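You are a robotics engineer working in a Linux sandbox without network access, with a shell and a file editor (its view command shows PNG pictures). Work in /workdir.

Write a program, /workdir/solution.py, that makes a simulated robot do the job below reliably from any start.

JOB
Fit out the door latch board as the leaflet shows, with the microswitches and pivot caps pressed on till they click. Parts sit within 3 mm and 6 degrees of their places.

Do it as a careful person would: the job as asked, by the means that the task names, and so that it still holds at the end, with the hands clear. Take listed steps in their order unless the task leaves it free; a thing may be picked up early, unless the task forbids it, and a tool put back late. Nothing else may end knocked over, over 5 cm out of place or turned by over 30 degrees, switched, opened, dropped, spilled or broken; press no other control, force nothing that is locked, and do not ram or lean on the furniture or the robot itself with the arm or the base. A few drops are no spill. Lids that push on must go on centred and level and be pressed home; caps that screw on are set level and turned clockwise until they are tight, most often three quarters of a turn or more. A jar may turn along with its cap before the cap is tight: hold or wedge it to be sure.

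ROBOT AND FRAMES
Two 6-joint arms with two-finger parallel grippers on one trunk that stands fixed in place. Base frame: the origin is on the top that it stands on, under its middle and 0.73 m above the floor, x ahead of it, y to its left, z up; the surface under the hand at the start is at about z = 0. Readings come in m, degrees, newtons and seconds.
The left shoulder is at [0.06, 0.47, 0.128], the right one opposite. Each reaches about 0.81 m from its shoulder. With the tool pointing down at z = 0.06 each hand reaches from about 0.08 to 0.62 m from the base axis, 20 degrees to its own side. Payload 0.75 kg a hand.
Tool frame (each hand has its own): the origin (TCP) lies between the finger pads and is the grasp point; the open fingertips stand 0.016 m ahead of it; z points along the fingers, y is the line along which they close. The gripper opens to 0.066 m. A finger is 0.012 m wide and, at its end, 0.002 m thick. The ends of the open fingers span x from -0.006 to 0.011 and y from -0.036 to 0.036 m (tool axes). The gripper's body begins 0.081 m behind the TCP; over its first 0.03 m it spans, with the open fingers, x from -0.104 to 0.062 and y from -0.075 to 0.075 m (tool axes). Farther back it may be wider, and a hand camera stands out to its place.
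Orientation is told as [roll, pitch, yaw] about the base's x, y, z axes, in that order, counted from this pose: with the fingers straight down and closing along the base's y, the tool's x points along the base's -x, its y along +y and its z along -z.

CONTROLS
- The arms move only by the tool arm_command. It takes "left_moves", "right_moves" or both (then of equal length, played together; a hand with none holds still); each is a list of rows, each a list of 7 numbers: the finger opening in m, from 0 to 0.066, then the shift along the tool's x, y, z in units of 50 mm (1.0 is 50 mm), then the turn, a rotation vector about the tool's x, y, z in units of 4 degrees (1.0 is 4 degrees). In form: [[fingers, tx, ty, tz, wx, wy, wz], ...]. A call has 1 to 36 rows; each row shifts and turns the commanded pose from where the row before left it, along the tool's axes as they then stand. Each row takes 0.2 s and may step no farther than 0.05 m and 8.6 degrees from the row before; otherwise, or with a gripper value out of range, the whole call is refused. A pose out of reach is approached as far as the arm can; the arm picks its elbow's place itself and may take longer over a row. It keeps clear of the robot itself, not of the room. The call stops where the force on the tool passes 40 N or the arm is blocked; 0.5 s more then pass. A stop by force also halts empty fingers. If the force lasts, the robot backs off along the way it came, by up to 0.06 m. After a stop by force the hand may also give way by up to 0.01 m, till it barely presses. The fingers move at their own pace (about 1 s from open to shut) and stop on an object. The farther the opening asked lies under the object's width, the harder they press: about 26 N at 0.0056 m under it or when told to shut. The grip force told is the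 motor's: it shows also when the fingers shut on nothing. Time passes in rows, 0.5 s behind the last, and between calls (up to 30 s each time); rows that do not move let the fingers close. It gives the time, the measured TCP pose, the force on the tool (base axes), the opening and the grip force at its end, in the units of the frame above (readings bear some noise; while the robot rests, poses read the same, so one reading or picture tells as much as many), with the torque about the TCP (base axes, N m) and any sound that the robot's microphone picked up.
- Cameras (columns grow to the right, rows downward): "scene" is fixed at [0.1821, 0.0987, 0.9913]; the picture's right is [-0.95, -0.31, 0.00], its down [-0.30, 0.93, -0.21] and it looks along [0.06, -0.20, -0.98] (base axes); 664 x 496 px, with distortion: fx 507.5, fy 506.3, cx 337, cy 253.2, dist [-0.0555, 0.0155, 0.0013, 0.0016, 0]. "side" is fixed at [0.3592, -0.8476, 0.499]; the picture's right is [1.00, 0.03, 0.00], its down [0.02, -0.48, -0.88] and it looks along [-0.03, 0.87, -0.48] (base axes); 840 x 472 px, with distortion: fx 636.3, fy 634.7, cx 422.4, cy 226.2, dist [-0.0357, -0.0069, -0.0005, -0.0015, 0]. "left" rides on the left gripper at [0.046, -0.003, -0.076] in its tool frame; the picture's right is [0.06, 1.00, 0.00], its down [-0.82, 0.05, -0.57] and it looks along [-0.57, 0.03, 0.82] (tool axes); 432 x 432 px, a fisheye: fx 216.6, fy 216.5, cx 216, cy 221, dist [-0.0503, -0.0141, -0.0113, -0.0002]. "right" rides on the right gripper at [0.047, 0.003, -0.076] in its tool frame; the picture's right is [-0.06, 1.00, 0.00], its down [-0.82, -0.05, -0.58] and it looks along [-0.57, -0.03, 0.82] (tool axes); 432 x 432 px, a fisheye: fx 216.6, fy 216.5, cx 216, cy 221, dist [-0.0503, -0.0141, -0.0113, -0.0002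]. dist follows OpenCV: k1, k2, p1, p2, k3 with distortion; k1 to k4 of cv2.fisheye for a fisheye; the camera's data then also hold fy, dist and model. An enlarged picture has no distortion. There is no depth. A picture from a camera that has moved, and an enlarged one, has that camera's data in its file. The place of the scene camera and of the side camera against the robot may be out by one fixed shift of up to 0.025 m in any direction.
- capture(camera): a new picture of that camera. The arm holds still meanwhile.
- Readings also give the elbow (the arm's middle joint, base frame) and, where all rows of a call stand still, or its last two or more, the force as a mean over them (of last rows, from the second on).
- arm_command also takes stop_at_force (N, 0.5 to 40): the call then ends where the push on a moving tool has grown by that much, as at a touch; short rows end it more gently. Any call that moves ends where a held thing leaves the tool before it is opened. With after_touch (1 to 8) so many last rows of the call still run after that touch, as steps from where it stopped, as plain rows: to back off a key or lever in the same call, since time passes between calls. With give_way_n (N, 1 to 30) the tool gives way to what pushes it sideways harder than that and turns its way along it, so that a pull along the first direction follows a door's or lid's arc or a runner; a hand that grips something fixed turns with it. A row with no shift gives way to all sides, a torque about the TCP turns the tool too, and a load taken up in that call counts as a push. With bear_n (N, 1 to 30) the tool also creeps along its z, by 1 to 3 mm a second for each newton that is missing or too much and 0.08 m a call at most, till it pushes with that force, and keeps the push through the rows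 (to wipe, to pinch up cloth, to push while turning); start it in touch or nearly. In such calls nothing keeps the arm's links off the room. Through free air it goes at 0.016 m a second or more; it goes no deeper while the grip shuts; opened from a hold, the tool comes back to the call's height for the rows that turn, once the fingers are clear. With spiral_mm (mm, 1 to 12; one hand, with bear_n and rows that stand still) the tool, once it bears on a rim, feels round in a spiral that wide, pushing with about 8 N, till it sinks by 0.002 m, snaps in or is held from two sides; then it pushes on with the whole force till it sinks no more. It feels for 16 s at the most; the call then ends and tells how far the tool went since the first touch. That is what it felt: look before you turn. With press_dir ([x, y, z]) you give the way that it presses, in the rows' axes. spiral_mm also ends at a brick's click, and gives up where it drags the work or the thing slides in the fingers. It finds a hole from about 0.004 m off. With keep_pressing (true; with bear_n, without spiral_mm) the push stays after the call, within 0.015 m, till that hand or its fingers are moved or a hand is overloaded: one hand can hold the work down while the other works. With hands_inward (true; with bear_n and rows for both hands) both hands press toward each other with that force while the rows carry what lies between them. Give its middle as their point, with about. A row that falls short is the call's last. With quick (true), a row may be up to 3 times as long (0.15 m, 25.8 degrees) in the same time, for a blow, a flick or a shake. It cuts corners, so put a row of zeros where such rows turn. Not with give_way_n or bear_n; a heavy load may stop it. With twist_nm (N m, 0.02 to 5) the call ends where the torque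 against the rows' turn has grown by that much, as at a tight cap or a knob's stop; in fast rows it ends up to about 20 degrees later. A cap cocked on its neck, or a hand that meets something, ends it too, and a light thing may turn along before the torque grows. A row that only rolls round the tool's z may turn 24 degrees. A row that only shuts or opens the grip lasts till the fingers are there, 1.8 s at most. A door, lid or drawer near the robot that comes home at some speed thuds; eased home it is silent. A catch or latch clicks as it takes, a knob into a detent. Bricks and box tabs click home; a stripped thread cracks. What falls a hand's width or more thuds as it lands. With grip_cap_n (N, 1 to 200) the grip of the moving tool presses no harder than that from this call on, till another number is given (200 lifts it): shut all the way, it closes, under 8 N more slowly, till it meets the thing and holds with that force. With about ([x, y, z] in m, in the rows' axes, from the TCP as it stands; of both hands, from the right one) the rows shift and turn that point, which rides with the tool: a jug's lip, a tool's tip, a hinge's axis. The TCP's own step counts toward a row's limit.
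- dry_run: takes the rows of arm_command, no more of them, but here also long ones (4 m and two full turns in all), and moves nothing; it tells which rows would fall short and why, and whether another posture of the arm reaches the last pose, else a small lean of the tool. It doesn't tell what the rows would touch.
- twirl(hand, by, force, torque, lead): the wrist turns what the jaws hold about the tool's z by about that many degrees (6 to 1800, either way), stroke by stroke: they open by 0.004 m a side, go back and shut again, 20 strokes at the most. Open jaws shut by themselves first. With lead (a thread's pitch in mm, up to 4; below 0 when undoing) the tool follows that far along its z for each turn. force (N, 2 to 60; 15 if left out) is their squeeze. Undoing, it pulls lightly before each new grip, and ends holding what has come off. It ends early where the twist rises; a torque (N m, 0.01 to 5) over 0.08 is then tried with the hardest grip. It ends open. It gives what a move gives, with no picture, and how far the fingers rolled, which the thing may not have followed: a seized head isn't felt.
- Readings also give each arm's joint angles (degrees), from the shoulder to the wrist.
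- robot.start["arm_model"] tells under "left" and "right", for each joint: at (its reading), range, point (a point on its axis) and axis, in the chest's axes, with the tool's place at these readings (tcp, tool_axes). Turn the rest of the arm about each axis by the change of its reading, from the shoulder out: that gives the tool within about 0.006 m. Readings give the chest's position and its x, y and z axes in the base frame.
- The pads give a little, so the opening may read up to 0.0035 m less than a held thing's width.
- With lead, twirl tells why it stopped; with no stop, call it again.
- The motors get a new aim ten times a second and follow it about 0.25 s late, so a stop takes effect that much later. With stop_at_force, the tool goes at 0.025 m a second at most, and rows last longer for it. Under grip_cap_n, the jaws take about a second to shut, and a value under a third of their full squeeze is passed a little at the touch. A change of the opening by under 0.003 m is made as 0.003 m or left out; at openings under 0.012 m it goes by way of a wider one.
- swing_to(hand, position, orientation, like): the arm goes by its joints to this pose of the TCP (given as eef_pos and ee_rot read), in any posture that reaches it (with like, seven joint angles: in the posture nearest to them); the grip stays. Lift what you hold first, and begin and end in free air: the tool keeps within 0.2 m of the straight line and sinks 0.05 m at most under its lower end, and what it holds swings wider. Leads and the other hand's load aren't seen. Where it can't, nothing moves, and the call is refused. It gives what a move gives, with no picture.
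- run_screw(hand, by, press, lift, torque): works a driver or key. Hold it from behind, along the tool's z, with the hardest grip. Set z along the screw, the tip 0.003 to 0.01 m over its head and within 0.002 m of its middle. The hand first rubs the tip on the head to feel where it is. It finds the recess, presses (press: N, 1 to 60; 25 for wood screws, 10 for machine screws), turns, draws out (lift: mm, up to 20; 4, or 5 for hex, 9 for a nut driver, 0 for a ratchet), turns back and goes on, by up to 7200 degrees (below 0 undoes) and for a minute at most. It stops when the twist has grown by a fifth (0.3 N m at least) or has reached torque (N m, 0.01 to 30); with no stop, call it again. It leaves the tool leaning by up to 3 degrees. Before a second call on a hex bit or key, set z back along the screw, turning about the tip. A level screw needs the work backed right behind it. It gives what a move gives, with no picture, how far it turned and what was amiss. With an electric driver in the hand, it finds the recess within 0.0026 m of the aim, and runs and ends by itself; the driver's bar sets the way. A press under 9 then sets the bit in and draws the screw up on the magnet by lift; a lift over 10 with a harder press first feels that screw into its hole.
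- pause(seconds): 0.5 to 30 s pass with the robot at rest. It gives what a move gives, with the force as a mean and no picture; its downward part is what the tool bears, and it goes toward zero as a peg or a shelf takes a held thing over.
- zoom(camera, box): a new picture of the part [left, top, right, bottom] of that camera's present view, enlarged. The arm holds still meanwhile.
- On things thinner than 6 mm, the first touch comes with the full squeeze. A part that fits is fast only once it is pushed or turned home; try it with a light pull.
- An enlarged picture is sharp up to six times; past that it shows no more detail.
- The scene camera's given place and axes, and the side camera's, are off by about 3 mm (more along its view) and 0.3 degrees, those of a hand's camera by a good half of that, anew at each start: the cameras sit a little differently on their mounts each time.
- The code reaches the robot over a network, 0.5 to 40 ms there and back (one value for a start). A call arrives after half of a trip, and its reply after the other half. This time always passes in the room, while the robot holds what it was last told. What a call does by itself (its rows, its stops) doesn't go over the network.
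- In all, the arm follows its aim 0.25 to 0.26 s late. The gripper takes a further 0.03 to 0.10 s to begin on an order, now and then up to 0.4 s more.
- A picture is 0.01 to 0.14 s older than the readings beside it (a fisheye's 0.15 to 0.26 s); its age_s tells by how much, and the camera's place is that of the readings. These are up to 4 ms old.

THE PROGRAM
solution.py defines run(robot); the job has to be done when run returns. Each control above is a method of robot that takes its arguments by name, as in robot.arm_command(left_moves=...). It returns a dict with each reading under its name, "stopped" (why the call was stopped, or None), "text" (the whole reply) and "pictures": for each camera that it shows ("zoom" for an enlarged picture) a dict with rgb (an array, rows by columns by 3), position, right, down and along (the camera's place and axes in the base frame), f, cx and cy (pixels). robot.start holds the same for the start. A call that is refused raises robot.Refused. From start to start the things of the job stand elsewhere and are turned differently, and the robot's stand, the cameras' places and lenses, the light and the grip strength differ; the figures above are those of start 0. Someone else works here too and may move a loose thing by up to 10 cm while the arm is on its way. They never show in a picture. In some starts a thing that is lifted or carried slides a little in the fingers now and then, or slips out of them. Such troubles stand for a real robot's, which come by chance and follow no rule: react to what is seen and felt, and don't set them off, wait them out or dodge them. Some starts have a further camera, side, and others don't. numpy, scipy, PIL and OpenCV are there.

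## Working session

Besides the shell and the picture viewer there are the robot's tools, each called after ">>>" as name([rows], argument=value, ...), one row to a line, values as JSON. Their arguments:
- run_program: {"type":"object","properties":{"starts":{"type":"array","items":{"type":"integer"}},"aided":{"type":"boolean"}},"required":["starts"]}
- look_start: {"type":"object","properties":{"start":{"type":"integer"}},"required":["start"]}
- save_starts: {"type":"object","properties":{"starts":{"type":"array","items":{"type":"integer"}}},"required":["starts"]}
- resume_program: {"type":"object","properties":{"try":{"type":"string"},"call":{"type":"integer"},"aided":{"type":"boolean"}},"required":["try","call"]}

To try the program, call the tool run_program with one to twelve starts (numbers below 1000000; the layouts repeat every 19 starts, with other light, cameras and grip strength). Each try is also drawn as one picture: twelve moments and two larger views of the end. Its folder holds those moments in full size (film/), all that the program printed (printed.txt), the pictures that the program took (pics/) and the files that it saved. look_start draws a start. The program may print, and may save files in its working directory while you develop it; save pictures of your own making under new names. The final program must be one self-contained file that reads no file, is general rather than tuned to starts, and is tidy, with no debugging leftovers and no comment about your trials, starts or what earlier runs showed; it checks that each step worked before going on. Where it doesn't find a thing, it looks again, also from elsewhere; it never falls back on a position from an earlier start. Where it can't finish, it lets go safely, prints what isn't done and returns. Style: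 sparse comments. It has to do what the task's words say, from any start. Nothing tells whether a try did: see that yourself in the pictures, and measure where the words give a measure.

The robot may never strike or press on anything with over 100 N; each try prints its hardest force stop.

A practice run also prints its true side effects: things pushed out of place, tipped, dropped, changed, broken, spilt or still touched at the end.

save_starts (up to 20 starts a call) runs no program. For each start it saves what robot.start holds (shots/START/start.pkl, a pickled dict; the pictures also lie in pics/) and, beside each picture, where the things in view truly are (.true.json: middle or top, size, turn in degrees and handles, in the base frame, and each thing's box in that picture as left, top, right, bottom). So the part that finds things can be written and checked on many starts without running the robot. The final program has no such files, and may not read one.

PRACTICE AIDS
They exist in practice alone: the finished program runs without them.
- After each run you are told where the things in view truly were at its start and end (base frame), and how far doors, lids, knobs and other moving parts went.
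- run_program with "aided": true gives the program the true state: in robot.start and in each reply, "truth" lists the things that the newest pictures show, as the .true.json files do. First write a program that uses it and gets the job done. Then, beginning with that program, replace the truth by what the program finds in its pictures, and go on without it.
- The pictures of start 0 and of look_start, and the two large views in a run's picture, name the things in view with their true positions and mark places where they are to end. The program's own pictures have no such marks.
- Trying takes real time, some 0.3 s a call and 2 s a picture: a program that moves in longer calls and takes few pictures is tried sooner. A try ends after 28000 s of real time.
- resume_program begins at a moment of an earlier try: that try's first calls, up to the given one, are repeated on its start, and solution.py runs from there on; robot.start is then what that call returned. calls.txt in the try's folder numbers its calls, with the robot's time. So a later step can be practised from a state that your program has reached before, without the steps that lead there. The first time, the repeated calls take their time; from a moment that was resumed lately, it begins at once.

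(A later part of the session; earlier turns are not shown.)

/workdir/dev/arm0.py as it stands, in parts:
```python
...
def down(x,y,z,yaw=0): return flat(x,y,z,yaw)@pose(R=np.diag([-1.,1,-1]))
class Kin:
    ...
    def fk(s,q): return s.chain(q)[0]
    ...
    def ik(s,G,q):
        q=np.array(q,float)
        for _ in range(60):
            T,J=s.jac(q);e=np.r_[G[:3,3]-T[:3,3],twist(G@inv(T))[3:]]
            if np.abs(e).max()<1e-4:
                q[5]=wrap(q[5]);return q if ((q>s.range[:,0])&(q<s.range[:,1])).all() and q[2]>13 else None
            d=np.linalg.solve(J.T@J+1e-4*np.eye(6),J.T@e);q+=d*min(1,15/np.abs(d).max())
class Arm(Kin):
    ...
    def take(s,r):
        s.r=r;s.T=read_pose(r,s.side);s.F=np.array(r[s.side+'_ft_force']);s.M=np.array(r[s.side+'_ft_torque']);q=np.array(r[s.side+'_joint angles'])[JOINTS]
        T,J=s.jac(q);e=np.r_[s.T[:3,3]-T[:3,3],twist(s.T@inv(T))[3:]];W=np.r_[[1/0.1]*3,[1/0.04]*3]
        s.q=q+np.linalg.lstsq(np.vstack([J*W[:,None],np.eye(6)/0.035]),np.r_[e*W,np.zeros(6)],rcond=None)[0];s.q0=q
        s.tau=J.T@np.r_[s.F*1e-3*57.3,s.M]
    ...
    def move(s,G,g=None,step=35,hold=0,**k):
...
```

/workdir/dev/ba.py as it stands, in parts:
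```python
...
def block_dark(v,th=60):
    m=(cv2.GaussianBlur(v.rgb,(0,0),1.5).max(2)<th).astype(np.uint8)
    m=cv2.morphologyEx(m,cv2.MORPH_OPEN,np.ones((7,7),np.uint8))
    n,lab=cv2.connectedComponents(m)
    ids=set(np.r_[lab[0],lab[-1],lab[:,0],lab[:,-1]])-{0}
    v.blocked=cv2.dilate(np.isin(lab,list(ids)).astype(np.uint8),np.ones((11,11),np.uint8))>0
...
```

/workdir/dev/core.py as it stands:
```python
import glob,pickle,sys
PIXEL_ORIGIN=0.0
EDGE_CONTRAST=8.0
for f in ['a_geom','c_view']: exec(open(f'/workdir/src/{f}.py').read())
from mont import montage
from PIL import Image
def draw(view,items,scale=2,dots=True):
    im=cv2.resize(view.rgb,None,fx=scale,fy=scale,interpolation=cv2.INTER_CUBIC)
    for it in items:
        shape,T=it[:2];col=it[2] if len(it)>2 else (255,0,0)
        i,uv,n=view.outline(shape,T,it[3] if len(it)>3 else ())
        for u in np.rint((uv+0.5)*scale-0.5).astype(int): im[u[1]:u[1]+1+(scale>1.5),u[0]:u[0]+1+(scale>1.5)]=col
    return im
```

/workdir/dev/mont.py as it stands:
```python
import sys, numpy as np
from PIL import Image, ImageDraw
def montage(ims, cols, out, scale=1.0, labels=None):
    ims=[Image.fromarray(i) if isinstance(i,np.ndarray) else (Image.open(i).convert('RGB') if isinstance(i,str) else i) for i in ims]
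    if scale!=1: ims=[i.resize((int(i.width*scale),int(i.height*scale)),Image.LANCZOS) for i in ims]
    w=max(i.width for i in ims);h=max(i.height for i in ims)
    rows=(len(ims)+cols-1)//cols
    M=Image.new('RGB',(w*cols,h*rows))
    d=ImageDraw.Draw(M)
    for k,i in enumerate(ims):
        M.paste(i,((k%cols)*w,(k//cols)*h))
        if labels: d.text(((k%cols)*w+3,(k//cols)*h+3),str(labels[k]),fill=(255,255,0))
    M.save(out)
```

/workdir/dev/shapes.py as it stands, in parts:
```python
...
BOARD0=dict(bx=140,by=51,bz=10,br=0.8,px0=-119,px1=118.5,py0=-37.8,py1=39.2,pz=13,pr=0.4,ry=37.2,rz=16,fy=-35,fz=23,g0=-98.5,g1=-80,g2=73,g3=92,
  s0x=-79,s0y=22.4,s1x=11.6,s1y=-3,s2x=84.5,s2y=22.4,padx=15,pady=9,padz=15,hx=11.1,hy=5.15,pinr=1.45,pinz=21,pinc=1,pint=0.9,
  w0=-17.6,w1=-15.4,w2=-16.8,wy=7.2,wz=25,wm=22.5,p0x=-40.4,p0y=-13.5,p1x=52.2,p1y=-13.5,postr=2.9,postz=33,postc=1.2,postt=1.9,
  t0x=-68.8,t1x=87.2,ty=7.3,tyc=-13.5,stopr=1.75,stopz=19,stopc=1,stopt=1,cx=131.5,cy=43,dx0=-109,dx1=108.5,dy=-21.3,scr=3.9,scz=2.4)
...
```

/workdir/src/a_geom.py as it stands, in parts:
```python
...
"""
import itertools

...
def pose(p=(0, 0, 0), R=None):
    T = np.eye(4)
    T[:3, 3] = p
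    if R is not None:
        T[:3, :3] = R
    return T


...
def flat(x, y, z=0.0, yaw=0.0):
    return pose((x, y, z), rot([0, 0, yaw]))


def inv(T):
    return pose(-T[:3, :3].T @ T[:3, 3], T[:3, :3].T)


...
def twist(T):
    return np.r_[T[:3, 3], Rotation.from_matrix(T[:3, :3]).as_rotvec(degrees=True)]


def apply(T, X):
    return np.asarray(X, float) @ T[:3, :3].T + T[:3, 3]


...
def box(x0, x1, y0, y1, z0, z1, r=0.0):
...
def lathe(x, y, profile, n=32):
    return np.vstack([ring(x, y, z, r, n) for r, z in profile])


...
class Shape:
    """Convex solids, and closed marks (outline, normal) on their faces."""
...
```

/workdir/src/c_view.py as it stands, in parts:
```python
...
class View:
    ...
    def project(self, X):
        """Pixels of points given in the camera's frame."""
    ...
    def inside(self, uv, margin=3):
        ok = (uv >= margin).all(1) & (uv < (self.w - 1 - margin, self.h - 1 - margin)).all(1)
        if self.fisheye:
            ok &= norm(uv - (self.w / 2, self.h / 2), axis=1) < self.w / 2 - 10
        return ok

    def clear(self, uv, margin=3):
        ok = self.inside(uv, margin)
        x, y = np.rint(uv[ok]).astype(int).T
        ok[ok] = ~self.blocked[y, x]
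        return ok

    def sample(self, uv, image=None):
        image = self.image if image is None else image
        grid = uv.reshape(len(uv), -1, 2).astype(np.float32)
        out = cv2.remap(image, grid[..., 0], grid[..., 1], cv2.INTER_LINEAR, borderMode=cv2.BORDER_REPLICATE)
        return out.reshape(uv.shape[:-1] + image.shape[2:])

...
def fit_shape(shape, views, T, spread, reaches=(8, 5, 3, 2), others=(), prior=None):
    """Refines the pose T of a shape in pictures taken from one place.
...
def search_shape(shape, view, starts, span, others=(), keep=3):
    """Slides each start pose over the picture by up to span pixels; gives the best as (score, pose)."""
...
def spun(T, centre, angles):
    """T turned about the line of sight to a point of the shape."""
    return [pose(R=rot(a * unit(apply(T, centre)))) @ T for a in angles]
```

```bash
cd /workdir; python3 - <<'EOF'
import re
s=open('dev/shapes.py').read()
a=s.index('BOARD0=');b=s.index('SW0=')
new='''BOARD0=dict(bx=142,by=52.2,bz=14,br=0.5,px0=-120,px1=120,py0=-38.6,py1=38.6,pz=17,ry=36.4,rz=20.5,fy=-36.1,fz=26,g0=-99,g1=-80.4,g2=74.2,g3=93,
  s0x=-79.7,s0y=21.55,s1x=12.2,s1y=-3.9,s2x=85.6,s2y=21.55,padx=15,pady=9,padz=20,hx=11.2,hy=5.1,pinr=1.5,pinz=27.3,pinc=1.3,pint=0.72,
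  w0=-18.4,w1=-15.5,w2=-17.25,wy=7.1,wz=30.4,wm=26,p0x=-40.9,p0y=-14.1,p1x=53,p1y=-14.1,postr=3,postz=38.5,postc=1.4,postt=2.0,
  t0x=-69.4,t1x=88.7,ty=7.3,tyc=-14.1,stopr=1.8,stopz=24.2,stopc=1.5,stopt=0.8,cx=133.7,cy=44,dx0=-110.2,dx1=110.2,dy=-22.2,scr=3.9,scz=2.4)
def board_solids(p):
    g=type('P',(),p)
    S=[box(-g.bx,g.bx,-g.by,g.by,0,g.bz,g.br),box(g.px0,g.px1,g.py0,g.py1,g.bz,g.pz),box(g.px0,g.px1,g.ry,g.py1,g.pz,g.rz)]
    S+=[box(a,b,g.py0,g.fy,g.pz,g.fz) for a,b in ((g.px0,g.g0),(g.g1,g.g2),(g.g3,g.px1))]
    for T in (flat(g.s0x,g.s0y),flat(g.s1x,g.s1y,0,90),flat(g.s2x,g.s2y)):
        S.append(apply(T,box(-g.padx,g.padx,-g.pady,g.pady,g.pz,g.padz)))
        S.append(apply(T,[(x,y,z) for y in (-g.wy,g.wy) for x,z in ((g.w0,g.pz),(g.w1,g.pz),(g.w1,g.wm),(g.w2,g.wz),(g.w0,g.wz))]))
        for s in (-1,1): S.append(apply(T,lathe(s*g.hx,s*g.hy,[(g.pinr,g.padz),(g.pinr,g.pinz-g.pinc),(g.pint,g.pinz)],24)))
    for x,y in ((g.p0x,g.p0y),(g.p1x,g.p1y)): S.append(lathe(x,y,[(g.postr,g.pz),(g.postr,g.postz-g.postc),(g.postt,g.postz)]))
    for x in (g.t0x,g.t1x):
        for s in (-1,1): S.append(lathe(x,g.tyc+s*g.ty,[(g.stopr,g.pz),(g.stopr,g.stopz-g.stopc),(g.stopt,g.stopz)],24))
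    for x,y,z in [(a*g.cx,b*g.cy,g.bz) for a in (-1,1) for b in (-1,1)]+[(g.dx0,g.dy,g.pz),(g.dx1,g.dy,g.pz)]:
        S.append(lathe(x,y,[(g.scr*np.cos(a),z+g.scz*np.sin(a)) for a in np.radians([0,25,45,65,85])],24))
    return S,[]
'''
open('dev/shapes.py','w').write(s[:a]+new+s[b:])
EOF
cat > src/d_table.py <<'EOF'


# ---------------------------------------------------------------- the table seen from above

class Plan:
    """A picture laid flat on the table: one cell for every `cell` mm, rows along x."""

    def __init__(self, view, T, area, cell, z=7.0, mat=None):
        self.origin, self.cell = np.array([area[0], area[2]], float), cell
        x, y = np.meshgrid(np.arange(area[0], area[1], cell), np.arange(area[2], area[3], cell), indexing='ij')
        X = apply(inv(T), np.c_[x.ravel(), y.ravel(), np.full(x.size, z)])
        uv = view.project(X)
        self.seen = (view.clear(uv, 1) & (X[:, 2] > 0.3 * norm(X, axis=1))).reshape(x.shape)
        self.rgb = view.sample(uv.reshape(x.shape + (2,)))
        tone = np.log(self.rgb + 6)
        self.hue = np.dstack([tone[..., 0] - tone[..., 1], tone[..., 2] - tone[..., 1]])
        self.light = tone.mean(2)
        green = self.seen & (self.hue.mean(2) < -0.06) & (self.hue.max(2) < 0.03)
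        if green.sum() < 20:
            green = np.ones_like(green)
        self.hue -= np.median(self.hue[green], axis=0)
        self.light -= np.median(self.light[green])
        self.mat = self.seen & (norm(self.hue, axis=2) < 0.13) & (self.light > -0.75) & (self.light < 0.4)

    def place(self, cells):
        return self.origin + self.cell * np.asarray(cells, float)


def board_guess(plan):
    """Where a bright slab of the board's size lies in the bare mat."""
    white = (~plan.mat & plan.seen & (plan.light > 0.25)).astype(np.float32)
    mat = plan.mat.astype(np.float32)
    n = int(175 / plan.cell)
    x, y = np.mgrid[-n:n + 1, -n:n + 1] * plan.cell
    best = (-1, None)
    for yaw in range(-180, 0, 3):
        c, s = np.cos(np.radians(yaw)), np.sin(np.radians(yaw))
        u, v = np.abs(c * x + s * y), np.abs(c * y - s * x)
        masks = ((u < 118) & (v < 37), (u < 140) & (v < 50), (u < 160) & (v < 70) & ((u > 146) | (v > 56)))
        score = sum(cv2.filter2D(layer, -1, (m / m.sum()).astype(np.float32), borderType=cv2.BORDER_CONSTANT)
                    for layer, m in zip((white, plan.seen - mat, mat), masks))
        if score.max() > best[0]:
            best = (score.max(), flat(*plan.place(np.unravel_index(score.argmax(), score.shape)), 0, yaw))
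    return best
EOF
sed -i "s/\['a_geom','c_view'\]/['a_geom','c_view','d_table']/" dev/core.py
cat > solution.py <<'EOF'
import sys; sys.path.insert(0,'/workdir/dev')
from arm0 import *
from shapes import *
def zoom(robot,cam,v,T,X,half):
    u=v.project(apply(inv(T),X))[0];h=np.array([half,half*v.h/v.w]);u=np.clip(u,h,(v.w,v.h)-h)
    return robot.zoom(camera=cam,box=[int(round(x)) for x in np.r_[u-h,u+h]])['pictures']['zoom']
def run(robot):
    rng=np.random.default_rng(1)
    A={s:Arm(robot,s) for s in('left','right')}
    truth=robot.start['truth']
    T=[t for t in truth if any(w in t['name'] for w in ['latch','switch','pivot'])]
    leaf=[t for t in truth if t['name']=='leaflet' and abs(t['centre'][1])<0.3][0]
    LF=flat(*(1000*np.array(leaf['centre'][:2])),0,leaf['yaw'])
    def free(G):
        P=apply(inv(LF)@G,np.vstack([box(-112,65,-30,30,-150,-78),box(-45,45,-80,80,-150,-78)]))
        Q=apply(G,np.vstack([box(-112,65,-30,30,-150,-78),box(-45,45,-80,80,-150,-78)]))
        return (P[:,1]+96-0.45*P[:,2]).max()<-20 and norm(Q[:,:2],axis=1).min()>90
    home={'left':down(200,430,250),'right':down(200,-430,250)}
    for s in A: A[s].move(home[s])
    D=[]
    def rec(tag,side,p,a=None,**k):
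        D.append(dict(tag=tag,side=side,pic=p,q=a.q.copy() if a else None,aim=a.aim.copy() if a else None,T=a.T.copy() if a else None,**k))
    p=robot.capture(camera='scene')['pictures']['scene'];v=View(p)
    sc,TB=board_guess(Plan(v,v.T,(0,640,-480,480),4,15));print('board',sc,twist(TB))
    for cam in ('scene','side'):
        p=robot.capture(camera=cam)['pictures'][cam];rec('full',cam,p);v=View(p)
        for t in T:
            c=1000*np.array(t['centre'])
            if v.inside(v.project(apply(inv(v.T),c)))[0]: rec(t['name'],cam,zoom(robot,cam,v,v.T,c,v.w/12),truth=t)
        for x in (-85,0,85): rec('board',cam,zoom(robot,cam,v,v.T,apply(TB,[x,0,15]),v.w/11))
        rec('board',cam,zoom(robot,cam,v,v.T,apply(TB,[0,0,15]),v.w/5.5))
    for side,a in A.items():
        sg=1 if side=='left' else -1
        jobs=[]
        for yaw in np.sort(rng.uniform(-115,115,22)):
            for k in range(60):
                c=apply(TB,[rng.uniform(-120,120),rng.uniform(-20,20),17]);h=rng.choice([72,80,100,150])
                G=down(c[0],c[1],h,yaw)@pose((rng.uniform(-10,20),0,0),rot([rng.normal()*2,rng.normal()*2,0]))
                q=a.ik(G,a.aim)
                if q is not None and q[2]>24 and abs(q[5])<165 and free(G): jobs.append(('board',c,G,None));break
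        for t in T:
            c=1000*np.array(t['centre']);n=0
            for yaw in rng.permutation(np.arange(-150,180,30)):
                G=down(c[0],c[1],rng.choice([45,60]),yaw)@flat(rng.uniform(-10,10),0)
                q=a.ik(G,a.aim)
                if q is not None and 26<q[2]<140 and abs(q[5])<165 and free(G) and n<2 and c[0]<450: jobs.append((t['name'],c,G,t));n+=1
        for tag,c,G,t in jobs:
            if t or len(D) and D[-1]['side']!=side:
                H=a.fk(a.aim);H[2,3]=max(H[2,3],85);a.move(H);H=G.copy();H[2,3]=85;a.move(H)
            r=a.move(G,hold=2)
            if r is None: continue
            if r['stopped'] or 'short' in r['text']: print(r['text']);break
            a.take(robot.pause(seconds=0.5))
            p=robot.capture(camera=side)['pictures'][side];rec('full',side,p,a);v=View(p)
            rec(tag,side,zoom(robot,side,v,v.T,c,80 if not t or 'lever' in tag else 55),a,truth=t)
        H=a.fk(a.aim);H[2,3]=max(H[2,3],85);a.move(H);a.move(home[side])
    pickle.dump(dict(D=D,TB=TB,start={k:v for k,v in robot.start.items() if k!='pictures'}),open('D.pkl','wb'))
EOF
```

```text
(no output)
```

>>> run_program(starts=[0,3,9,13,14,17], aided=true)

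```text
start 0: the program ran to its end; ended at 231 s after 274 calls; force stops 0; side effects: none; picture: runs/007_start0/film.png
truly, at the start (base frame, m): orange latch lever middle [0.469, -0.185, 0.007], turned 72.0 degrees; yellow latch lever middle [0.178, -0.028, 0.007], turned 116.0 degrees; grey microswitch middle [0.295, 0.135, 0.006], turned 68.0 degrees; red microswitch middle [0.149, -0.175, 0.006], turned 32.0 degrees; blue microswitch middle [0.442, 0.171, 0.006], turned 56.0 degrees; pivot cap middle [0.488, -0.047, 0.006], turned -14.0 degrees; pivot cap middle [0.193, -0.365, 0.006], turned 98.0 degrees; fan wheel middle [0.374, 0.281, 0.024], turned -90.0 degrees; terminal cover middle [0.259, 0.29, 0.007], turned -90.0 degrees; leaflet middle [0.649, -0.09, 0.133], turned -98.0 degrees; orange thrust collar middle [0.259, 0.345, 0.004], turned -90.0 degrees; thumb nut middle [0.389, 0.38, 0.01], turned -90.0 degrees; fuse carton middle [0.639, 0.24, 0.018], turned -84.0 degrees; blue spacer middle [0.259, 0.39, 0.01], turned -90.0 degrees; gold bearing strap middle [0.324, 0.41, 0.006], turned -95.0 degrees; thumb nut middle [0.389, 0.435, 0.01], turned -90.0 degrees
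truly, at the end (base frame, m): orange latch lever middle [0.469, -0.185, 0.007], turned 72.0 degrees; yellow latch lever middle [0.178, -0.028, 0.007], turned 116.0 degrees; grey microswitch middle [0.295, 0.135, 0.006], turned 68.0 degrees; red microswitch middle [0.149, -0.175, 0.006], turned 32.0 degrees; blue microswitch middle [0.442, 0.171, 0.006], turned 56.0 degrees; pivot cap middle [0.488, -0.047, 0.006], turned -14.0 degrees; pivot cap middle [0.193, -0.365, 0.006], turned 98.0 degrees; blue spacer middle [0.259, 0.435, 0.01], turned -90.0 degrees; blue spacer middle [0.259, 0.39, 0.01], turned -90.0 degrees; orange thrust collar middle [0.259, 0.345, 0.004], turned -90.0 degrees; gold bearing strap middle [0.324, 0.41, 0.006], turned -95.0 degrees; terminal cover middle [0.259, 0.29, 0.007], turned -90.0 degrees; thumb nut middle [0.389, 0.435, 0.01], turned -90.0 degrees; thumb nut middle [0.389, 0.38, 0.01], turned -90.0 degrees; fan bracket middle [0.354, 0.56, 0.049], turned -90.0 degrees; fan wheel middle [0.374, 0.281, 0.024], turned -90.0 degrees
board 2.9982157 [352. -92.   0.   0.   0. -90.]

start 3: the program ran to its end; ended at 220 s after 271 calls; force stops 0; side effects: none; picture: runs/007_start3/film.png
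truly, at the start (base frame, m): orange latch lever middle [0.477, -0.047, 0.007], turned 37.0 degrees; yellow latch lever middle [0.466, 0.112, 0.007], turned 30.0 degrees; grey microswitch middle [0.342, 0.215, 0.006], turned -120.0 degrees; red microswitch middle [0.466, -0.167, 0.006], turned -52.0 degrees; blue microswitch middle [0.224, -0.012, 0.006], turned 111.0 degrees; pivot cap middle [0.275, -0.015, 0.006], turned 16.0 degrees; pivot cap middle [0.517, -0.212, 0.006], turned 159.0 degrees; fan wheel middle [0.374, 0.381, 0.024], turned -90.0 degrees; terminal cover middle [0.259, 0.39, 0.007], turned -90.0 degrees; diode carton middle [0.639, -0.34, 0.025], turned -99.0 degrees; leaflet middle [0.651, 0.022, 0.133], turned -89.0 degrees; orange thrust collar middle [0.259, 0.445, 0.004], turned -90.0 degrees; thumb nut middle [0.389, 0.48, 0.01], turned -90.0 degrees; blue spacer middle [0.259, 0.49, 0.01], turned -90.0 degrees; coupler carton middle [0.629, -0.47, 0.03], turned -87.0 degrees; fuse carton middle [0.639, 0.34, 0.018], turned -84.0 degrees
truly, at the end (base frame, m): orange latch lever middle [0.477, -0.047, 0.007], turned 37.0 degrees; yellow latch lever middle [0.466, 0.112, 0.007], turned 30.0 degrees; grey microswitch middle [0.342, 0.215, 0.006], turned -120.0 degrees; red microswitch middle [0.466, -0.167, 0.006], turned -52.0 degrees; blue microswitch middle [0.224, -0.012, 0.006], turned 111.0 degrees; pivot cap middle [0.275, -0.015, 0.006], turned 16.0 degrees; pivot cap middle [0.517, -0.212, 0.006], turned 159.0 degrees; terminal cover middle [0.259, 0.39, 0.007], turned -90.0 degrees; orange thrust collar middle [0.259, 0.445, 0.004], turned -90.0 degrees; blue spacer middle [0.259, 0.49, 0.01], turned -90.0 degrees; blue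 spacer middle [0.259, 0.535, 0.01], turned -90.0 degrees; gold bearing strap middle [0.324, 0.51, 0.006], turned -95.0 degrees; fan wheel middle [0.374, 0.381, 0.024], turned -90.0 degrees; thumb nut middle [0.389, 0.48, 0.01], turned -90.0 degrees; thumb nut middle [0.389, 0.535, 0.01], turned -90.0 degrees; fan bracket middle [0.354, 0.66, 0.049], turned -90.0 degrees
board 2.9771187 [372.   0.   0.   0.   0. -90.]

start 9: the program ran to its end; ended at 236 s after 273 calls; force stops 0; side effects: none; picture: runs/007_start9/film.png
truly, at the start (base frame, m): orange latch lever middle [0.395, -0.188, 0.007], turned 95.0 degrees; yellow latch lever middle [0.194, 0.147, 0.007], turned -157.0 degrees; grey microswitch middle [0.451, -0.02, 0.006], turned 89.0 degrees; red microswitch middle [0.486, -0.165, 0.006], turned 66.0 degrees; blue microswitch middle [0.386, 0.291, 0.006], turned 158.0 degrees; pivot cap middle [0.285, 0.094, 0.006], turned 46.0 degrees; pivot cap middle [0.309, -0.136, 0.006], turned 120.0 degrees; diode carton middle [0.639, -0.29, 0.025], turned -99.0 degrees; leaflet middle [0.644, 0.098, 0.133], turned -92.0 degrees; fan wheel middle [0.374, 0.431, 0.024], turned -90.0 degrees; terminal cover middle [0.259, 0.44, 0.007], turned -90.0 degrees
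truly, at the end (base frame, m): orange latch lever middle [0.395, -0.188, 0.007], turned 95.0 degrees; yellow latch lever middle [0.194, 0.147, 0.007], turned -157.0 degrees; grey microswitch middle [0.451, -0.02, 0.006], turned 89.0 degrees; red microswitch middle [0.486, -0.165, 0.006], turned 66.0 degrees; blue microswitch middle [0.386, 0.291, 0.006], turned 158.0 degrees; pivot cap middle [0.285, 0.094, 0.006], turned 46.0 degrees; pivot cap middle [0.309, -0.136, 0.006], turned 120.0 degrees; terminal cover middle [0.259, 0.44, 0.007], turned -90.0 degrees; orange thrust collar middle [0.259, 0.495, 0.004], turned -90.0 degrees; blue spacer middle [0.259, 0.54, 0.01], turned -90.0 degrees; fan wheel middle [0.374, 0.431, 0.024], turned -90.0 degrees; blue spacer middle [0.259, 0.585, 0.01], turned -90.0 degrees; gold bearing strap middle [0.324, 0.56, 0.006], turned -95.0 degrees; thumb nut middle [0.389, 0.53, 0.01], turned -90.0 degrees; thumb nut middle [0.389, 0.585, 0.01], turned -90.0 degrees; fan bracket middle [0.354, 0.71, 0.049], turned -90.0 degrees
board 2.9933274 [360.  52.   0.   0.   0. -90.]

start 13: the program ran to its end; ended at 283 s after 322 calls; force stops 0; side effects: none; picture: runs/007_start13/film.png
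truly, at the start (base frame, m): orange latch lever middle [0.294, -0.226, 0.007], turned -53.0 degrees; yellow latch lever middle [0.198, 0.004, 0.007], turned -118.0 degrees; grey microswitch middle [0.175, 0.245, 0.006], turned 85.0 degrees; red microswitch middle [0.36, -0.337, 0.006], turned -83.0 degrees; blue microswitch middle [0.356, 0.154, 0.006], turned 69.0 degrees; pivot cap middle [0.416, -0.226, 0.006], turned -113.0 degrees; pivot cap middle [0.27, -0.023, 0.006], turned -112.0 degrees; fan wheel middle [0.374, 0.331, 0.024], turned -90.0 degrees; terminal cover middle [0.259, 0.34, 0.007], turned -90.0 degrees; thumb nut middle [0.389, 0.43, 0.01], turned -90.0 degrees; orange thrust collar middle [0.259, 0.395, 0.004], turned -90.0 degrees; blue spacer middle [0.259, 0.44, 0.01], turned -90.0 degrees; gold bearing strap middle [0.324, 0.46, 0.006], turned -95.0 degrees; fuse carton middle [0.639, 0.29, 0.018], turned -84.0 degrees; thumb nut middle [0.389, 0.485, 0.01], turned -90.0 degrees; leaflet middle [0.656, -0.047, 0.133], turned -88.0 degrees
truly, at the end (base frame, m): orange latch lever middle [0.294, -0.226, 0.007], turned -53.0 degrees; yellow latch lever middle [0.198, 0.004, 0.007], turned -118.0 degrees; grey microswitch middle [0.175, 0.245, 0.006], turned 85.0 degrees; red microswitch middle [0.36, -0.337, 0.006], turned -83.0 degrees; blue microswitch middle [0.356, 0.154, 0.006], turned 69.0 degrees; pivot cap middle [0.416, -0.226, 0.006], turned -113.0 degrees; pivot cap middle [0.27, -0.023, 0.006], turned -112.0 degrees; blue spacer middle [0.259, 0.44, 0.01], turned -90.0 degrees; blue spacer middle [0.259, 0.485, 0.01], turned -90.0 degrees; orange thrust collar middle [0.259, 0.395, 0.004], turned -90.0 degrees; terminal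 cover middle [0.259, 0.34, 0.007], turned -90.0 degrees; gold bearing strap middle [0.324, 0.46, 0.006], turned -95.0 degrees; fan wheel middle [0.374, 0.331, 0.024], turned -90.0 degrees; thumb nut middle [0.389, 0.43, 0.01], turned -90.0 degrees; thumb nut middle [0.389, 0.485, 0.01], turned -90.0 degrees; fan bracket middle [0.354, 0.61, 0.049], turned -90.0 degrees
board 2.9562888 [368. -48.   0.   0.   0. -90.]

start 14: the program ran to its end; ended at 247 s after 296 calls; force stops 0; side effects: none; picture: runs/007_start14/film.png
truly, at the start (base frame, m): orange latch lever middle [0.294, -0.206, 0.007], turned 117.0 degrees; yellow latch lever middle [0.485, -0.046, 0.007], turned -71.0 degrees; grey microswitch middle [0.237, 0.172, 0.006], turned -102.0 degrees; red microswitch middle [0.448, 0.076, 0.006], turned -47.0 degrees; blue microswitch middle [0.219, 0.0, 0.006], turned -105.0 degrees; pivot cap middle [0.356, -0.219, 0.006], turned -15.0 degrees; pivot cap middle [0.418, -0.178, 0.006], turned 143.0 degrees; diode carton middle [0.639, -0.34, 0.025], turned -99.0 degrees; fan wheel middle [0.374, 0.381, 0.024], turned -90.0 degrees; terminal cover middle [0.259, 0.39, 0.007], turned -90.0 degrees; leaflet middle [0.651, 0.019, 0.133], turned -85.0 degrees; coupler carton middle [0.629, -0.47, 0.03], turned -87.0 degrees; orange thrust collar middle [0.259, 0.445, 0.004], turned -90.0 degrees; foot carton middle [0.739, -0.33, 0.025], turned -86.0 degrees; thumb nut middle [0.389, 0.48, 0.01], turned -90.0 degrees; blue spacer middle [0.259, 0.49, 0.01], turned -90.0 degrees
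truly, at the end (base frame, m): orange latch lever middle [0.294, -0.206, 0.007], turned 117.0 degrees; yellow latch lever middle [0.485, -0.046, 0.007], turned -71.0 degrees; grey microswitch middle [0.237, 0.172, 0.006], turned -102.0 degrees; red microswitch middle [0.448, 0.076, 0.006], turned -47.0 degrees; blue microswitch middle [0.219, 0.0, 0.006], turned -105.0 degrees; pivot cap middle [0.356, -0.219, 0.006], turned -15.0 degrees; pivot cap middle [0.418, -0.178, 0.006], turned 143.0 degrees; terminal cover middle [0.259, 0.39, 0.007], turned -90.0 degrees; orange thrust collar middle [0.259, 0.445, 0.004], turned -90.0 degrees; blue spacer middle [0.259, 0.49, 0.01], turned -90.0 degrees; blue spacer middle [0.259, 0.535, 0.01], turned -90.0 degrees; fan wheel middle [0.374, 0.381, 0.024], turned -90.0 degrees; gold bearing strap middle [0.324, 0.51, 0.006], turned -95.0 degrees; thumb nut middle [0.389, 0.48, 0.01], turned -90.0 degrees; thumb nut middle [0.389, 0.535, 0.01], turned -90.0 degrees; fan bracket middle [0.354, 0.66, 0.049], turned -90.0 degrees
board 2.9920964 [340.  24.   0.   0.   0. -90.]

start 17: the program ran to its end; ended at 243 s after 296 calls; force stops 0; side effects: none; picture: runs/007_start17/film.png
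truly, at the start (base frame, m): orange latch lever middle [0.296, -0.268, 0.007], turned -66.0 degrees; yellow latch lever middle [0.279, 0.137, 0.007], turned -137.0 degrees; grey microswitch middle [0.258, 0.037, 0.006], turned -10.0 degrees; red microswitch middle [0.47, 0.016, 0.006], turned 30.0 degrees; blue microswitch middle [0.17, 0.118, 0.006], turned 140.0 degrees; pivot cap middle [0.488, -0.226, 0.006], turned -16.0 degrees; pivot cap middle [0.173, -0.058, 0.006], turned -1.0 degrees; fan wheel middle [0.374, 0.331, 0.024], turned -90.0 degrees; terminal cover middle [0.259, 0.34, 0.007], turned -90.0 degrees; orange thrust collar middle [0.259, 0.395, 0.004], turned -90.0 degrees; leaflet middle [0.656, 0.0, 0.133], turned -87.0 degrees; thumb nut middle [0.389, 0.43, 0.01], turned -90.0 degrees; blue spacer middle [0.259, 0.44, 0.01], turned -90.0 degrees; gold bearing strap middle [0.324, 0.46, 0.006], turned -95.0 degrees; fuse carton middle [0.639, 0.29, 0.018], turned -84.0 degrees; thumb nut middle [0.389, 0.485, 0.01], turned -90.0 degrees
truly, at the end (base frame, m): orange latch lever middle [0.296, -0.268, 0.007], turned -66.0 degrees; yellow latch lever middle [0.279, 0.137, 0.007], turned -137.0 degrees; grey microswitch middle [0.258, 0.037, 0.006], turned -10.0 degrees; red microswitch middle [0.47, 0.016, 0.006], turned 30.0 degrees; blue microswitch middle [0.086, 0.068, 0.006], turned 146.0 degrees; pivot cap middle [0.488, -0.226, 0.006], turned -16.0 degrees; pivot cap middle [0.173, -0.058, 0.006], turned -1.0 degrees; blue spacer middle [0.259, 0.44, 0.01], turned -90.0 degrees; blue spacer middle [0.259, 0.485, 0.01], turned -90.0 degrees; orange thrust collar middle [0.259, 0.395, 0.004], turned -90.0 degrees; terminal cover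 middle [0.259, 0.34, 0.007], turned -90.0 degrees; gold bearing strap middle [0.324, 0.46, 0.006], turned -95.0 degrees; fan wheel middle [0.374, 0.331, 0.024], turned -90.0 degrees; thumb nut middle [0.389, 0.43, 0.01], turned -90.0 degrees; thumb nut middle [0.389, 0.485, 0.01], turned -90.0 degrees; fan bracket middle [0.354, 0.61, 0.049], turned -90.0 degrees
board 2.9598572 [356. -36.   0.   0.   0. -90.]
```

```bash
cd /workdir; cat > dev/t3.py <<'EOF'
from ba import *
np.set_printoptions(suppress=True,linewidth=200)
B=Shape(*board_solids(BOARD0),spacing=1.5)
out={}
for st in (0,3,9,13,14,17):
    R=pickle.load(open(f'runs/007_start{st}/D.pkl','rb'));D=R['D'];TB=R['TB']
    for cam in('scene','side'):
        I=[i for i,d in enumerate(D) if d['side']==cam and d['tag']=='board']
        vs=[View(D[i]['pic']) for i in I];v=vs[-1]
        c=search_shape(B,v,spun(inv(v.T)@TB,B.centre,[-1,0,1]),110)
        f=fit_shape(B,[v],c[0][1],[20,20,20,.5,.5,2],(12,8,5,3,2))
        f=fit_shape(B,vs,f.T,[20,20,20,.5,.5,2],(5,3,2))
        print(st,cam,round(f.quality,2),twist(v.T@f.T).round(1))
        if f.quality>0.55: out[st,tuple(I)]=f.T
    for i,d in enumerate(D):
        if d['tag']=='board' and d['q'] is not None:
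            v=View(D[i-1]['pic']);z=View(d['pic']);block_dark(v);block_dark(z);T=inv(v.T)@TB
            c=search_shape(B,v,spun(T,B.centre,np.arange(-6,6.1,2))+spun(T@flat(0,0,-10),B.centre,np.arange(-6,6.1,2))+spun(T@flat(0,0,10),B.centre,np.arange(-6,6.1,2)),60)
            f=max((fit_shape(B,[v],k[1],[20,20,20,5,5,5],(10,8,6,5,3,2)) for k in c),key=lambda f:f.quality)
            f2=fit_shape(B,[v,z],f.T,[2,2,2,1,1,1],(5,3,2))
            if f.quality>0.62: out[st,(i-1,i)]=f2.T
            else: print('  bad',st,i,round(f.quality,2))
pickle.dump(out,open('dev/bviews.pkl','wb'));print(len(out))
EOF
time python3 dev/t3.py
```

```text
0 scene 0.81 [355.  -93.2 -13.9   0.1   0.8 -89.9]
0 side 0.65 [350.8 -79.1  -7.1   0.5   0.5 -90. ]
  bad 0 47 0.48
  bad 0 49 0.44
  bad 0 53 0.5
  bad 0 103 0.47
  bad 0 111 0.56
3 scene 0.8 [377.6   5.6 -10.8  -0.   -0.1 -90. ]
3 side 0.32 [374.3 -18.1  -6.5  -0.7  -0.8 -88.9]
  bad 3 61 0.44
  bad 3 81 0.41
  bad 3 83 0.44
  bad 3 89 0.6
  bad 3 91 0.51
  bad 3 93 0.48
  bad 3 95 0.32
  bad 3 97 0.28
  bad 3 99 0.56
  bad 3 101 0.52
  bad 3 103 0.55
  bad 3 107 0.55
  bad 3 109 0.56
  bad 3 111 0.52
  bad 3 113 0.51
  bad 3 115 0.33
  bad 3 119 0.5
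  bad 3 121 0.51
  bad 3 123 0.52
9 scene 0.76 [359.   58.6  -8.3   0.   -0.7 -90. ]
9 side 0.71 [368.1  66.6  -1.5  -0.6   0.2 -90.1]
  bad 9 25 0.58
  bad 9 91 0.5
  bad 9 93 0.55
  bad 9 111 0.58
  bad 9 117 0.5
  bad 9 119 0.55
  bad 9 123 0.49
13 scene 0.8 [372.9 -49.1 -17.   -0.   -0.  -90.2]
13 side 0.62 [371.9 -52.3  -4.3   0.1   0.1 -89.7]
  bad 13 25 0.47
  bad 13 35 0.48
  bad 13 55 0.57
  bad 13 59 0.51
  bad 13 95 0.46
  bad 13 97 0.49
  bad 13 101 0.53
  bad 13 113 0.43
  bad 13 119 0.57
  bad 13 125 0.49
14 scene 0.85 [345.1  29.6 -12.2  -0.3   0.3 -90. ]
14 side 0.6 [355.2  12.   -1.5   0.2  -0.2 -90. ]
  bad 14 41 0.5
  bad 14 43 0.57
  bad 14 47 0.57
  bad 14 49 0.55
  bad 14 51 0.57
  bad 14 55 0.52
  bad 14 97 0.54
  bad 14 99 0.43
  bad 14 101 0.5
  bad 14 103 0.53
  bad 14 105 0.55
  bad 14 107 0.44
  bad 14 109 0.42
  bad 14 119 0.39
17 scene 0.87 [356.7 -40.9  -6.7   0.5  -0.3 -89.8]
17 side 0.46 [346.  -55.4  -0.1  -1.2   0.2 -89.8]
  bad 17 25 0.41
  bad 17 49 0.47
  bad 17 97 0.53
  bad 17 107 0.52
  bad 17 109 0.52
214
real	2m56.287s
user	5m50.016s
sys	0m0.238s
```

```bash
cd /workdir; cat > dev/t4.py <<'EOF'
from ba import *
B=Shape(*board_solids(BOARD0),spacing=2.5)
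ims=[];lab=[]
for st,I in ((3,(61,81,95,97,101,115)),(14,(41,99,109)),(13,(25,95,113))):
    R=pickle.load(open(f'runs/007_start{st}/D.pkl','rb'));D=R['D'];TB=R['TB']
    for i in I:
            v=View(D[i-1]['pic']);block_dark(v);T=inv(v.T)@TB
            c=search_shape(B,v,spun(T,B.centre,np.arange(-6,6.1,2))+spun(T@flat(0,0,-10),B.centre,np.arange(-6,6.1,2))+spun(T@flat(0,0,10),B.centre,np.arange(-6,6.1,2)),60)
            f=max((fit_shape(B,[v],k[1],[20,20,20,5,5,5],(10,8,6,5,3,2)) for k in c),key=lambda f:f.quality)
            ims.append(draw(v,[(B,T,(0,0,255)),(B,f.T)],1));lab.append(f'{st} {i} {f.quality:.2f}')
montage(ims,4,'v/a.png',labels=lab)
EOF
export OMP_NUM_THREADS=1; time python3 dev/t4.py
```

```text
real	0m7.099s
user	0m6.928s
sys	0m0.231s
```

View /workdir/v/a.png

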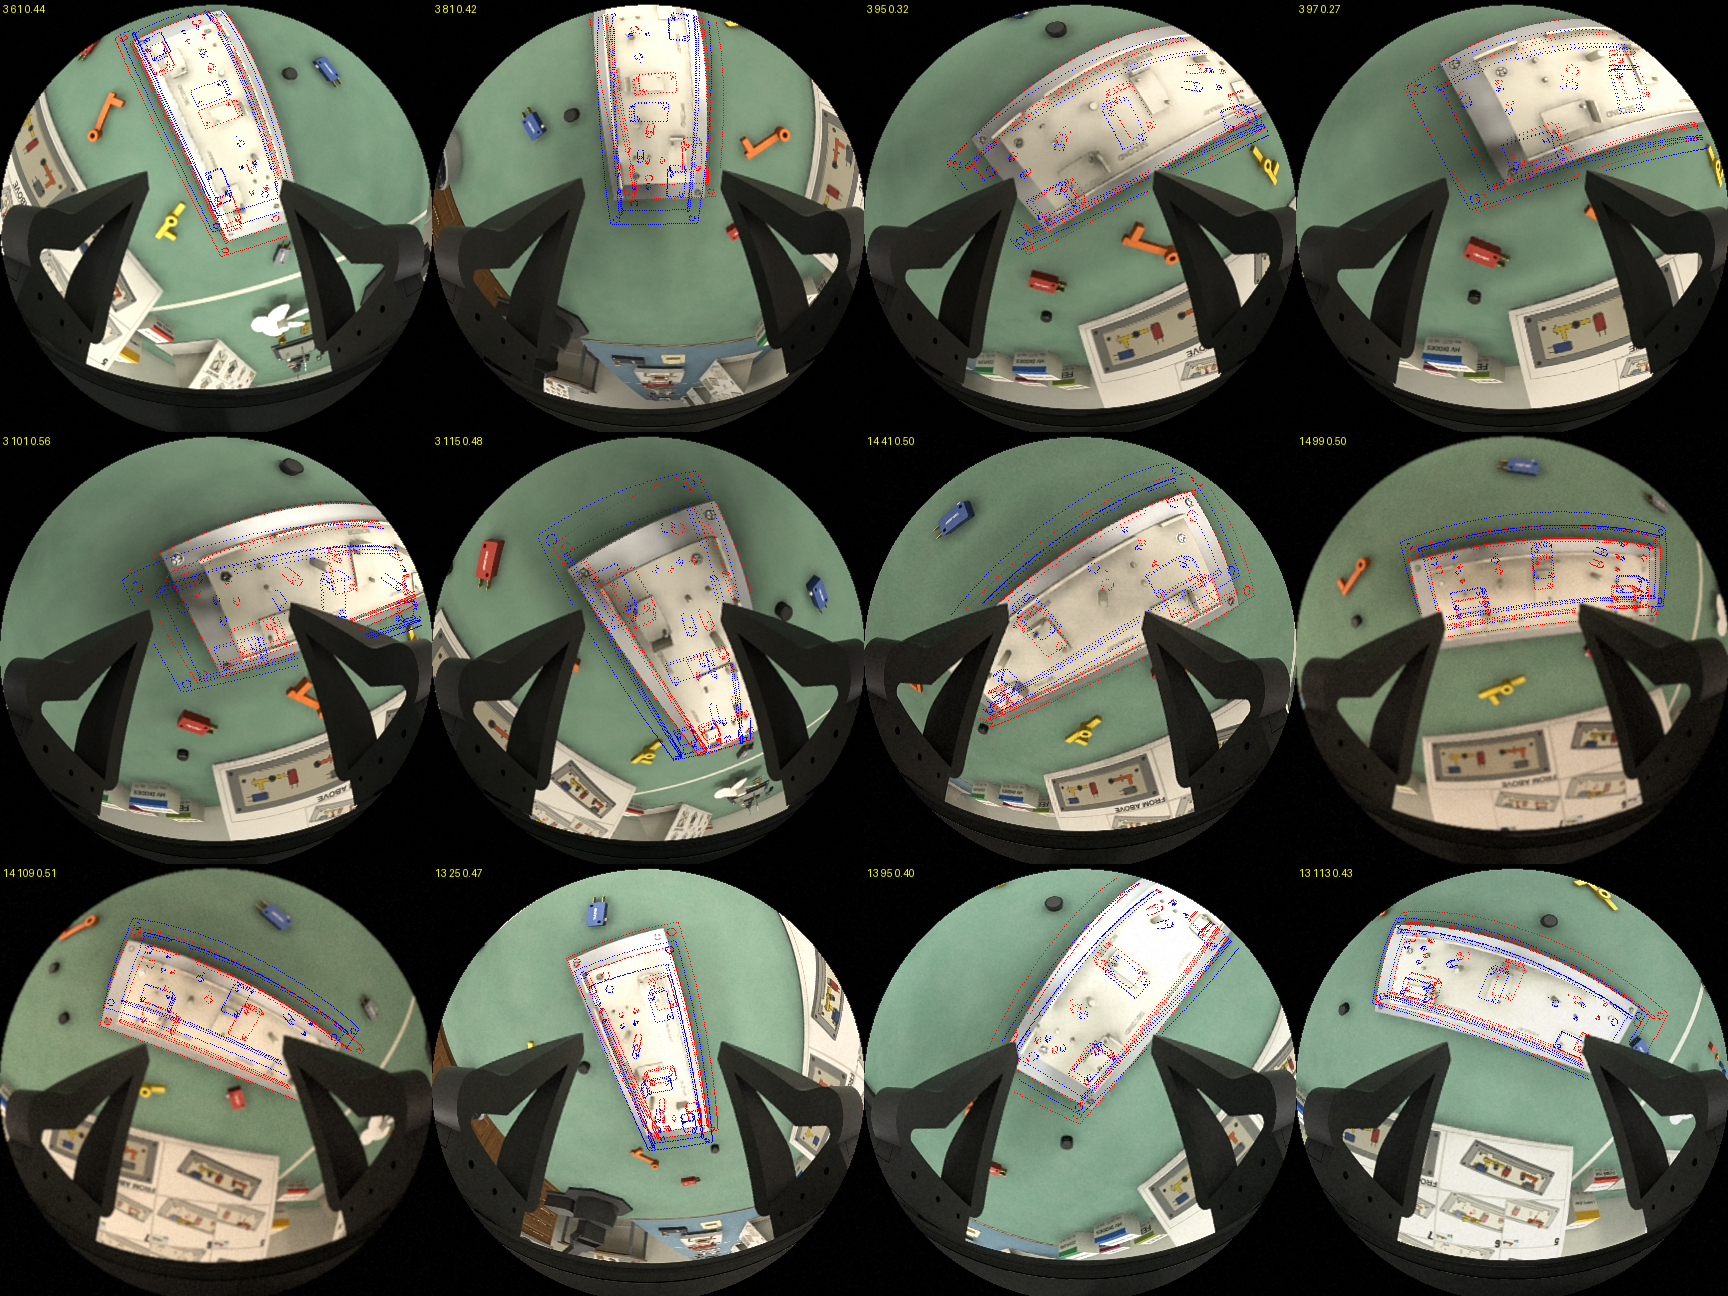

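```bash
cd /workdir; python3 - <<'EOF'
s=open('src/d_table.py').read()
old=s[s.index("        tone = np.log(self.rgb + 6)"):s.index("        self.mat = self.seen")]
s=s.replace(old,"        self.hue, self.light = against_mat(self.rgb, self.seen)\n")
s=s.replace('''class Plan:''','''def against_mat(rgb, seen):
    """Log hue (red and blue over green) and log brightness, both counted from the green mat's."""
    tone = np.log(rgb + 6)
    hue = np.dstack([tone[..., 0] - tone[..., 1], tone[..., 2] - tone[..., 1]])
    light = tone.mean(2)
    green = seen & (hue.mean(2) < -0.1) & (hue.max(2) < 0.03)
    if green.sum() < 20:
        green = np.ones_like(green)
    return hue - np.median(hue[green], axis=0), light - np.median(light[green])


def mat_view(view):
    """The view with nothing in it but the mat's borders."""
    hue, _ = against_mat(view.image, ~view.blocked)
    plain = copy.copy(view)
    plain.image = cv2.GaussianBlur(60 + 100 * (hue.mean(2) > 0.11).astype(np.float32), (0, 0), 1.0)
    plain.image = np.dstack([plain.image] * 3)
    return plain


class Plan:''').replace(", mat=None)",")")
open('src/d_table.py','w').write(s)
s=open('src/a_geom.py').read().replace("import itertools","import copy\nimport itertools")
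open('src/a_geom.py','w').write(s)
EOF
cat > dev/t3.py <<'EOF'
from ba import *
np.set_printoptions(suppress=True,linewidth=200)
B=Shape(*board_solids(BOARD0),spacing=2.0)
LID=Shape([box(-141.5,141.5,-51.7,51.7,13.5,14)],spacing=2)
out={}
for st in (0,3,9,13,14,17):
    R=pickle.load(open(f'runs/007_start{st}/D.pkl','rb'));D=R['D'];TB=R['TB']
    for cam in('scene','side'):
        I=[i for i,d in enumerate(D) if d['side']==cam and d['tag']=='board']
        vs=[View(D[i]['pic']) for i in I];v=vs[-1];m=mat_view(v)
        c=search_shape(LID,m,spun(inv(v.T)@TB,B.centre,[-1,0,1]),110)
        f=fit_shape(LID,[m],c[0][1],[20,20,20,.3,.3,2],(30,20,12,8,5))
        f=fit_shape(B,vs,f.T,[20,20,20,.5,.5,2],(8,5,3,2))
        print(st,cam,round(f.quality,2),twist(v.T@f.T).round(1))
        if f.quality>0.55: out[st,tuple(I)]=f.T
    for i,d in enumerate(D):
        if d['tag']=='board' and d['q'] is not None:
            v=View(D[i-1]['pic']);z=View(d['pic']);block_dark(v);block_dark(z);T=inv(v.T)@TB;m=mat_view(v)
            f=fit_shape(LID,[m],T,[20,20,20,4,4,4],(70,50,35,20,12,8,5))
            f=fit_shape(B,[v],f.T,[5,5,5,2,2,2],(6,5,3,2))
            f2=fit_shape(B,[v,z],f.T,[2,2,2,1,1,1],(5,3,2))
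            if f.quality>0.62: out[st,(i-1,i)]=f2.T
            else: print('  bad',st,i,round(f.quality,2))
pickle.dump(out,open('dev/bviews.pkl','wb'));print(len(out))
EOF
export OMP_NUM_THREADS=1; time python3 dev/t3.py
```

```text
0 scene 0.81 [355.  -93.2 -13.9   0.    0.8 -89.9]
0 side 0.73 [350.8 -78.3  -6.7  -0.    0.  -90. ]
3 scene 0.79 [377.6   5.6 -10.9   0.   -0.1 -90. ]
3 side 0.47 [367.4  -5.5   1.3  -1.1  -0.1 -90.5]
  bad 3 89 0.56
  bad 3 101 0.52
  bad 3 107 0.55
9 scene 0.75 [359.2  58.5  -7.5  -0.2  -0.7 -90. ]
9 side 0.5 [370.9  71.5  -4.5   1.2  -1.4 -90. ]
13 scene 0.8 [372.9 -49.1 -17.   -0.   -0.  -90.2]
13 side 0.61 [372.1 -52.4  -4.5   0.1   0.1 -89.7]
14 scene 0.84 [345.1  29.7 -12.3  -0.2   0.3 -90. ]
14 side 0.6 [355.2  12.1  -1.4   0.2  -0.2 -90. ]
17 scene 0.86 [356.7 -40.9  -6.7   0.4  -0.3 -89.8]
17 side 0.75 [344.9 -51.1   2.7  -0.3   0.5 -89.9]
271
real	1m6.017s
user	1m6.898s
sys	0m0.782s
```

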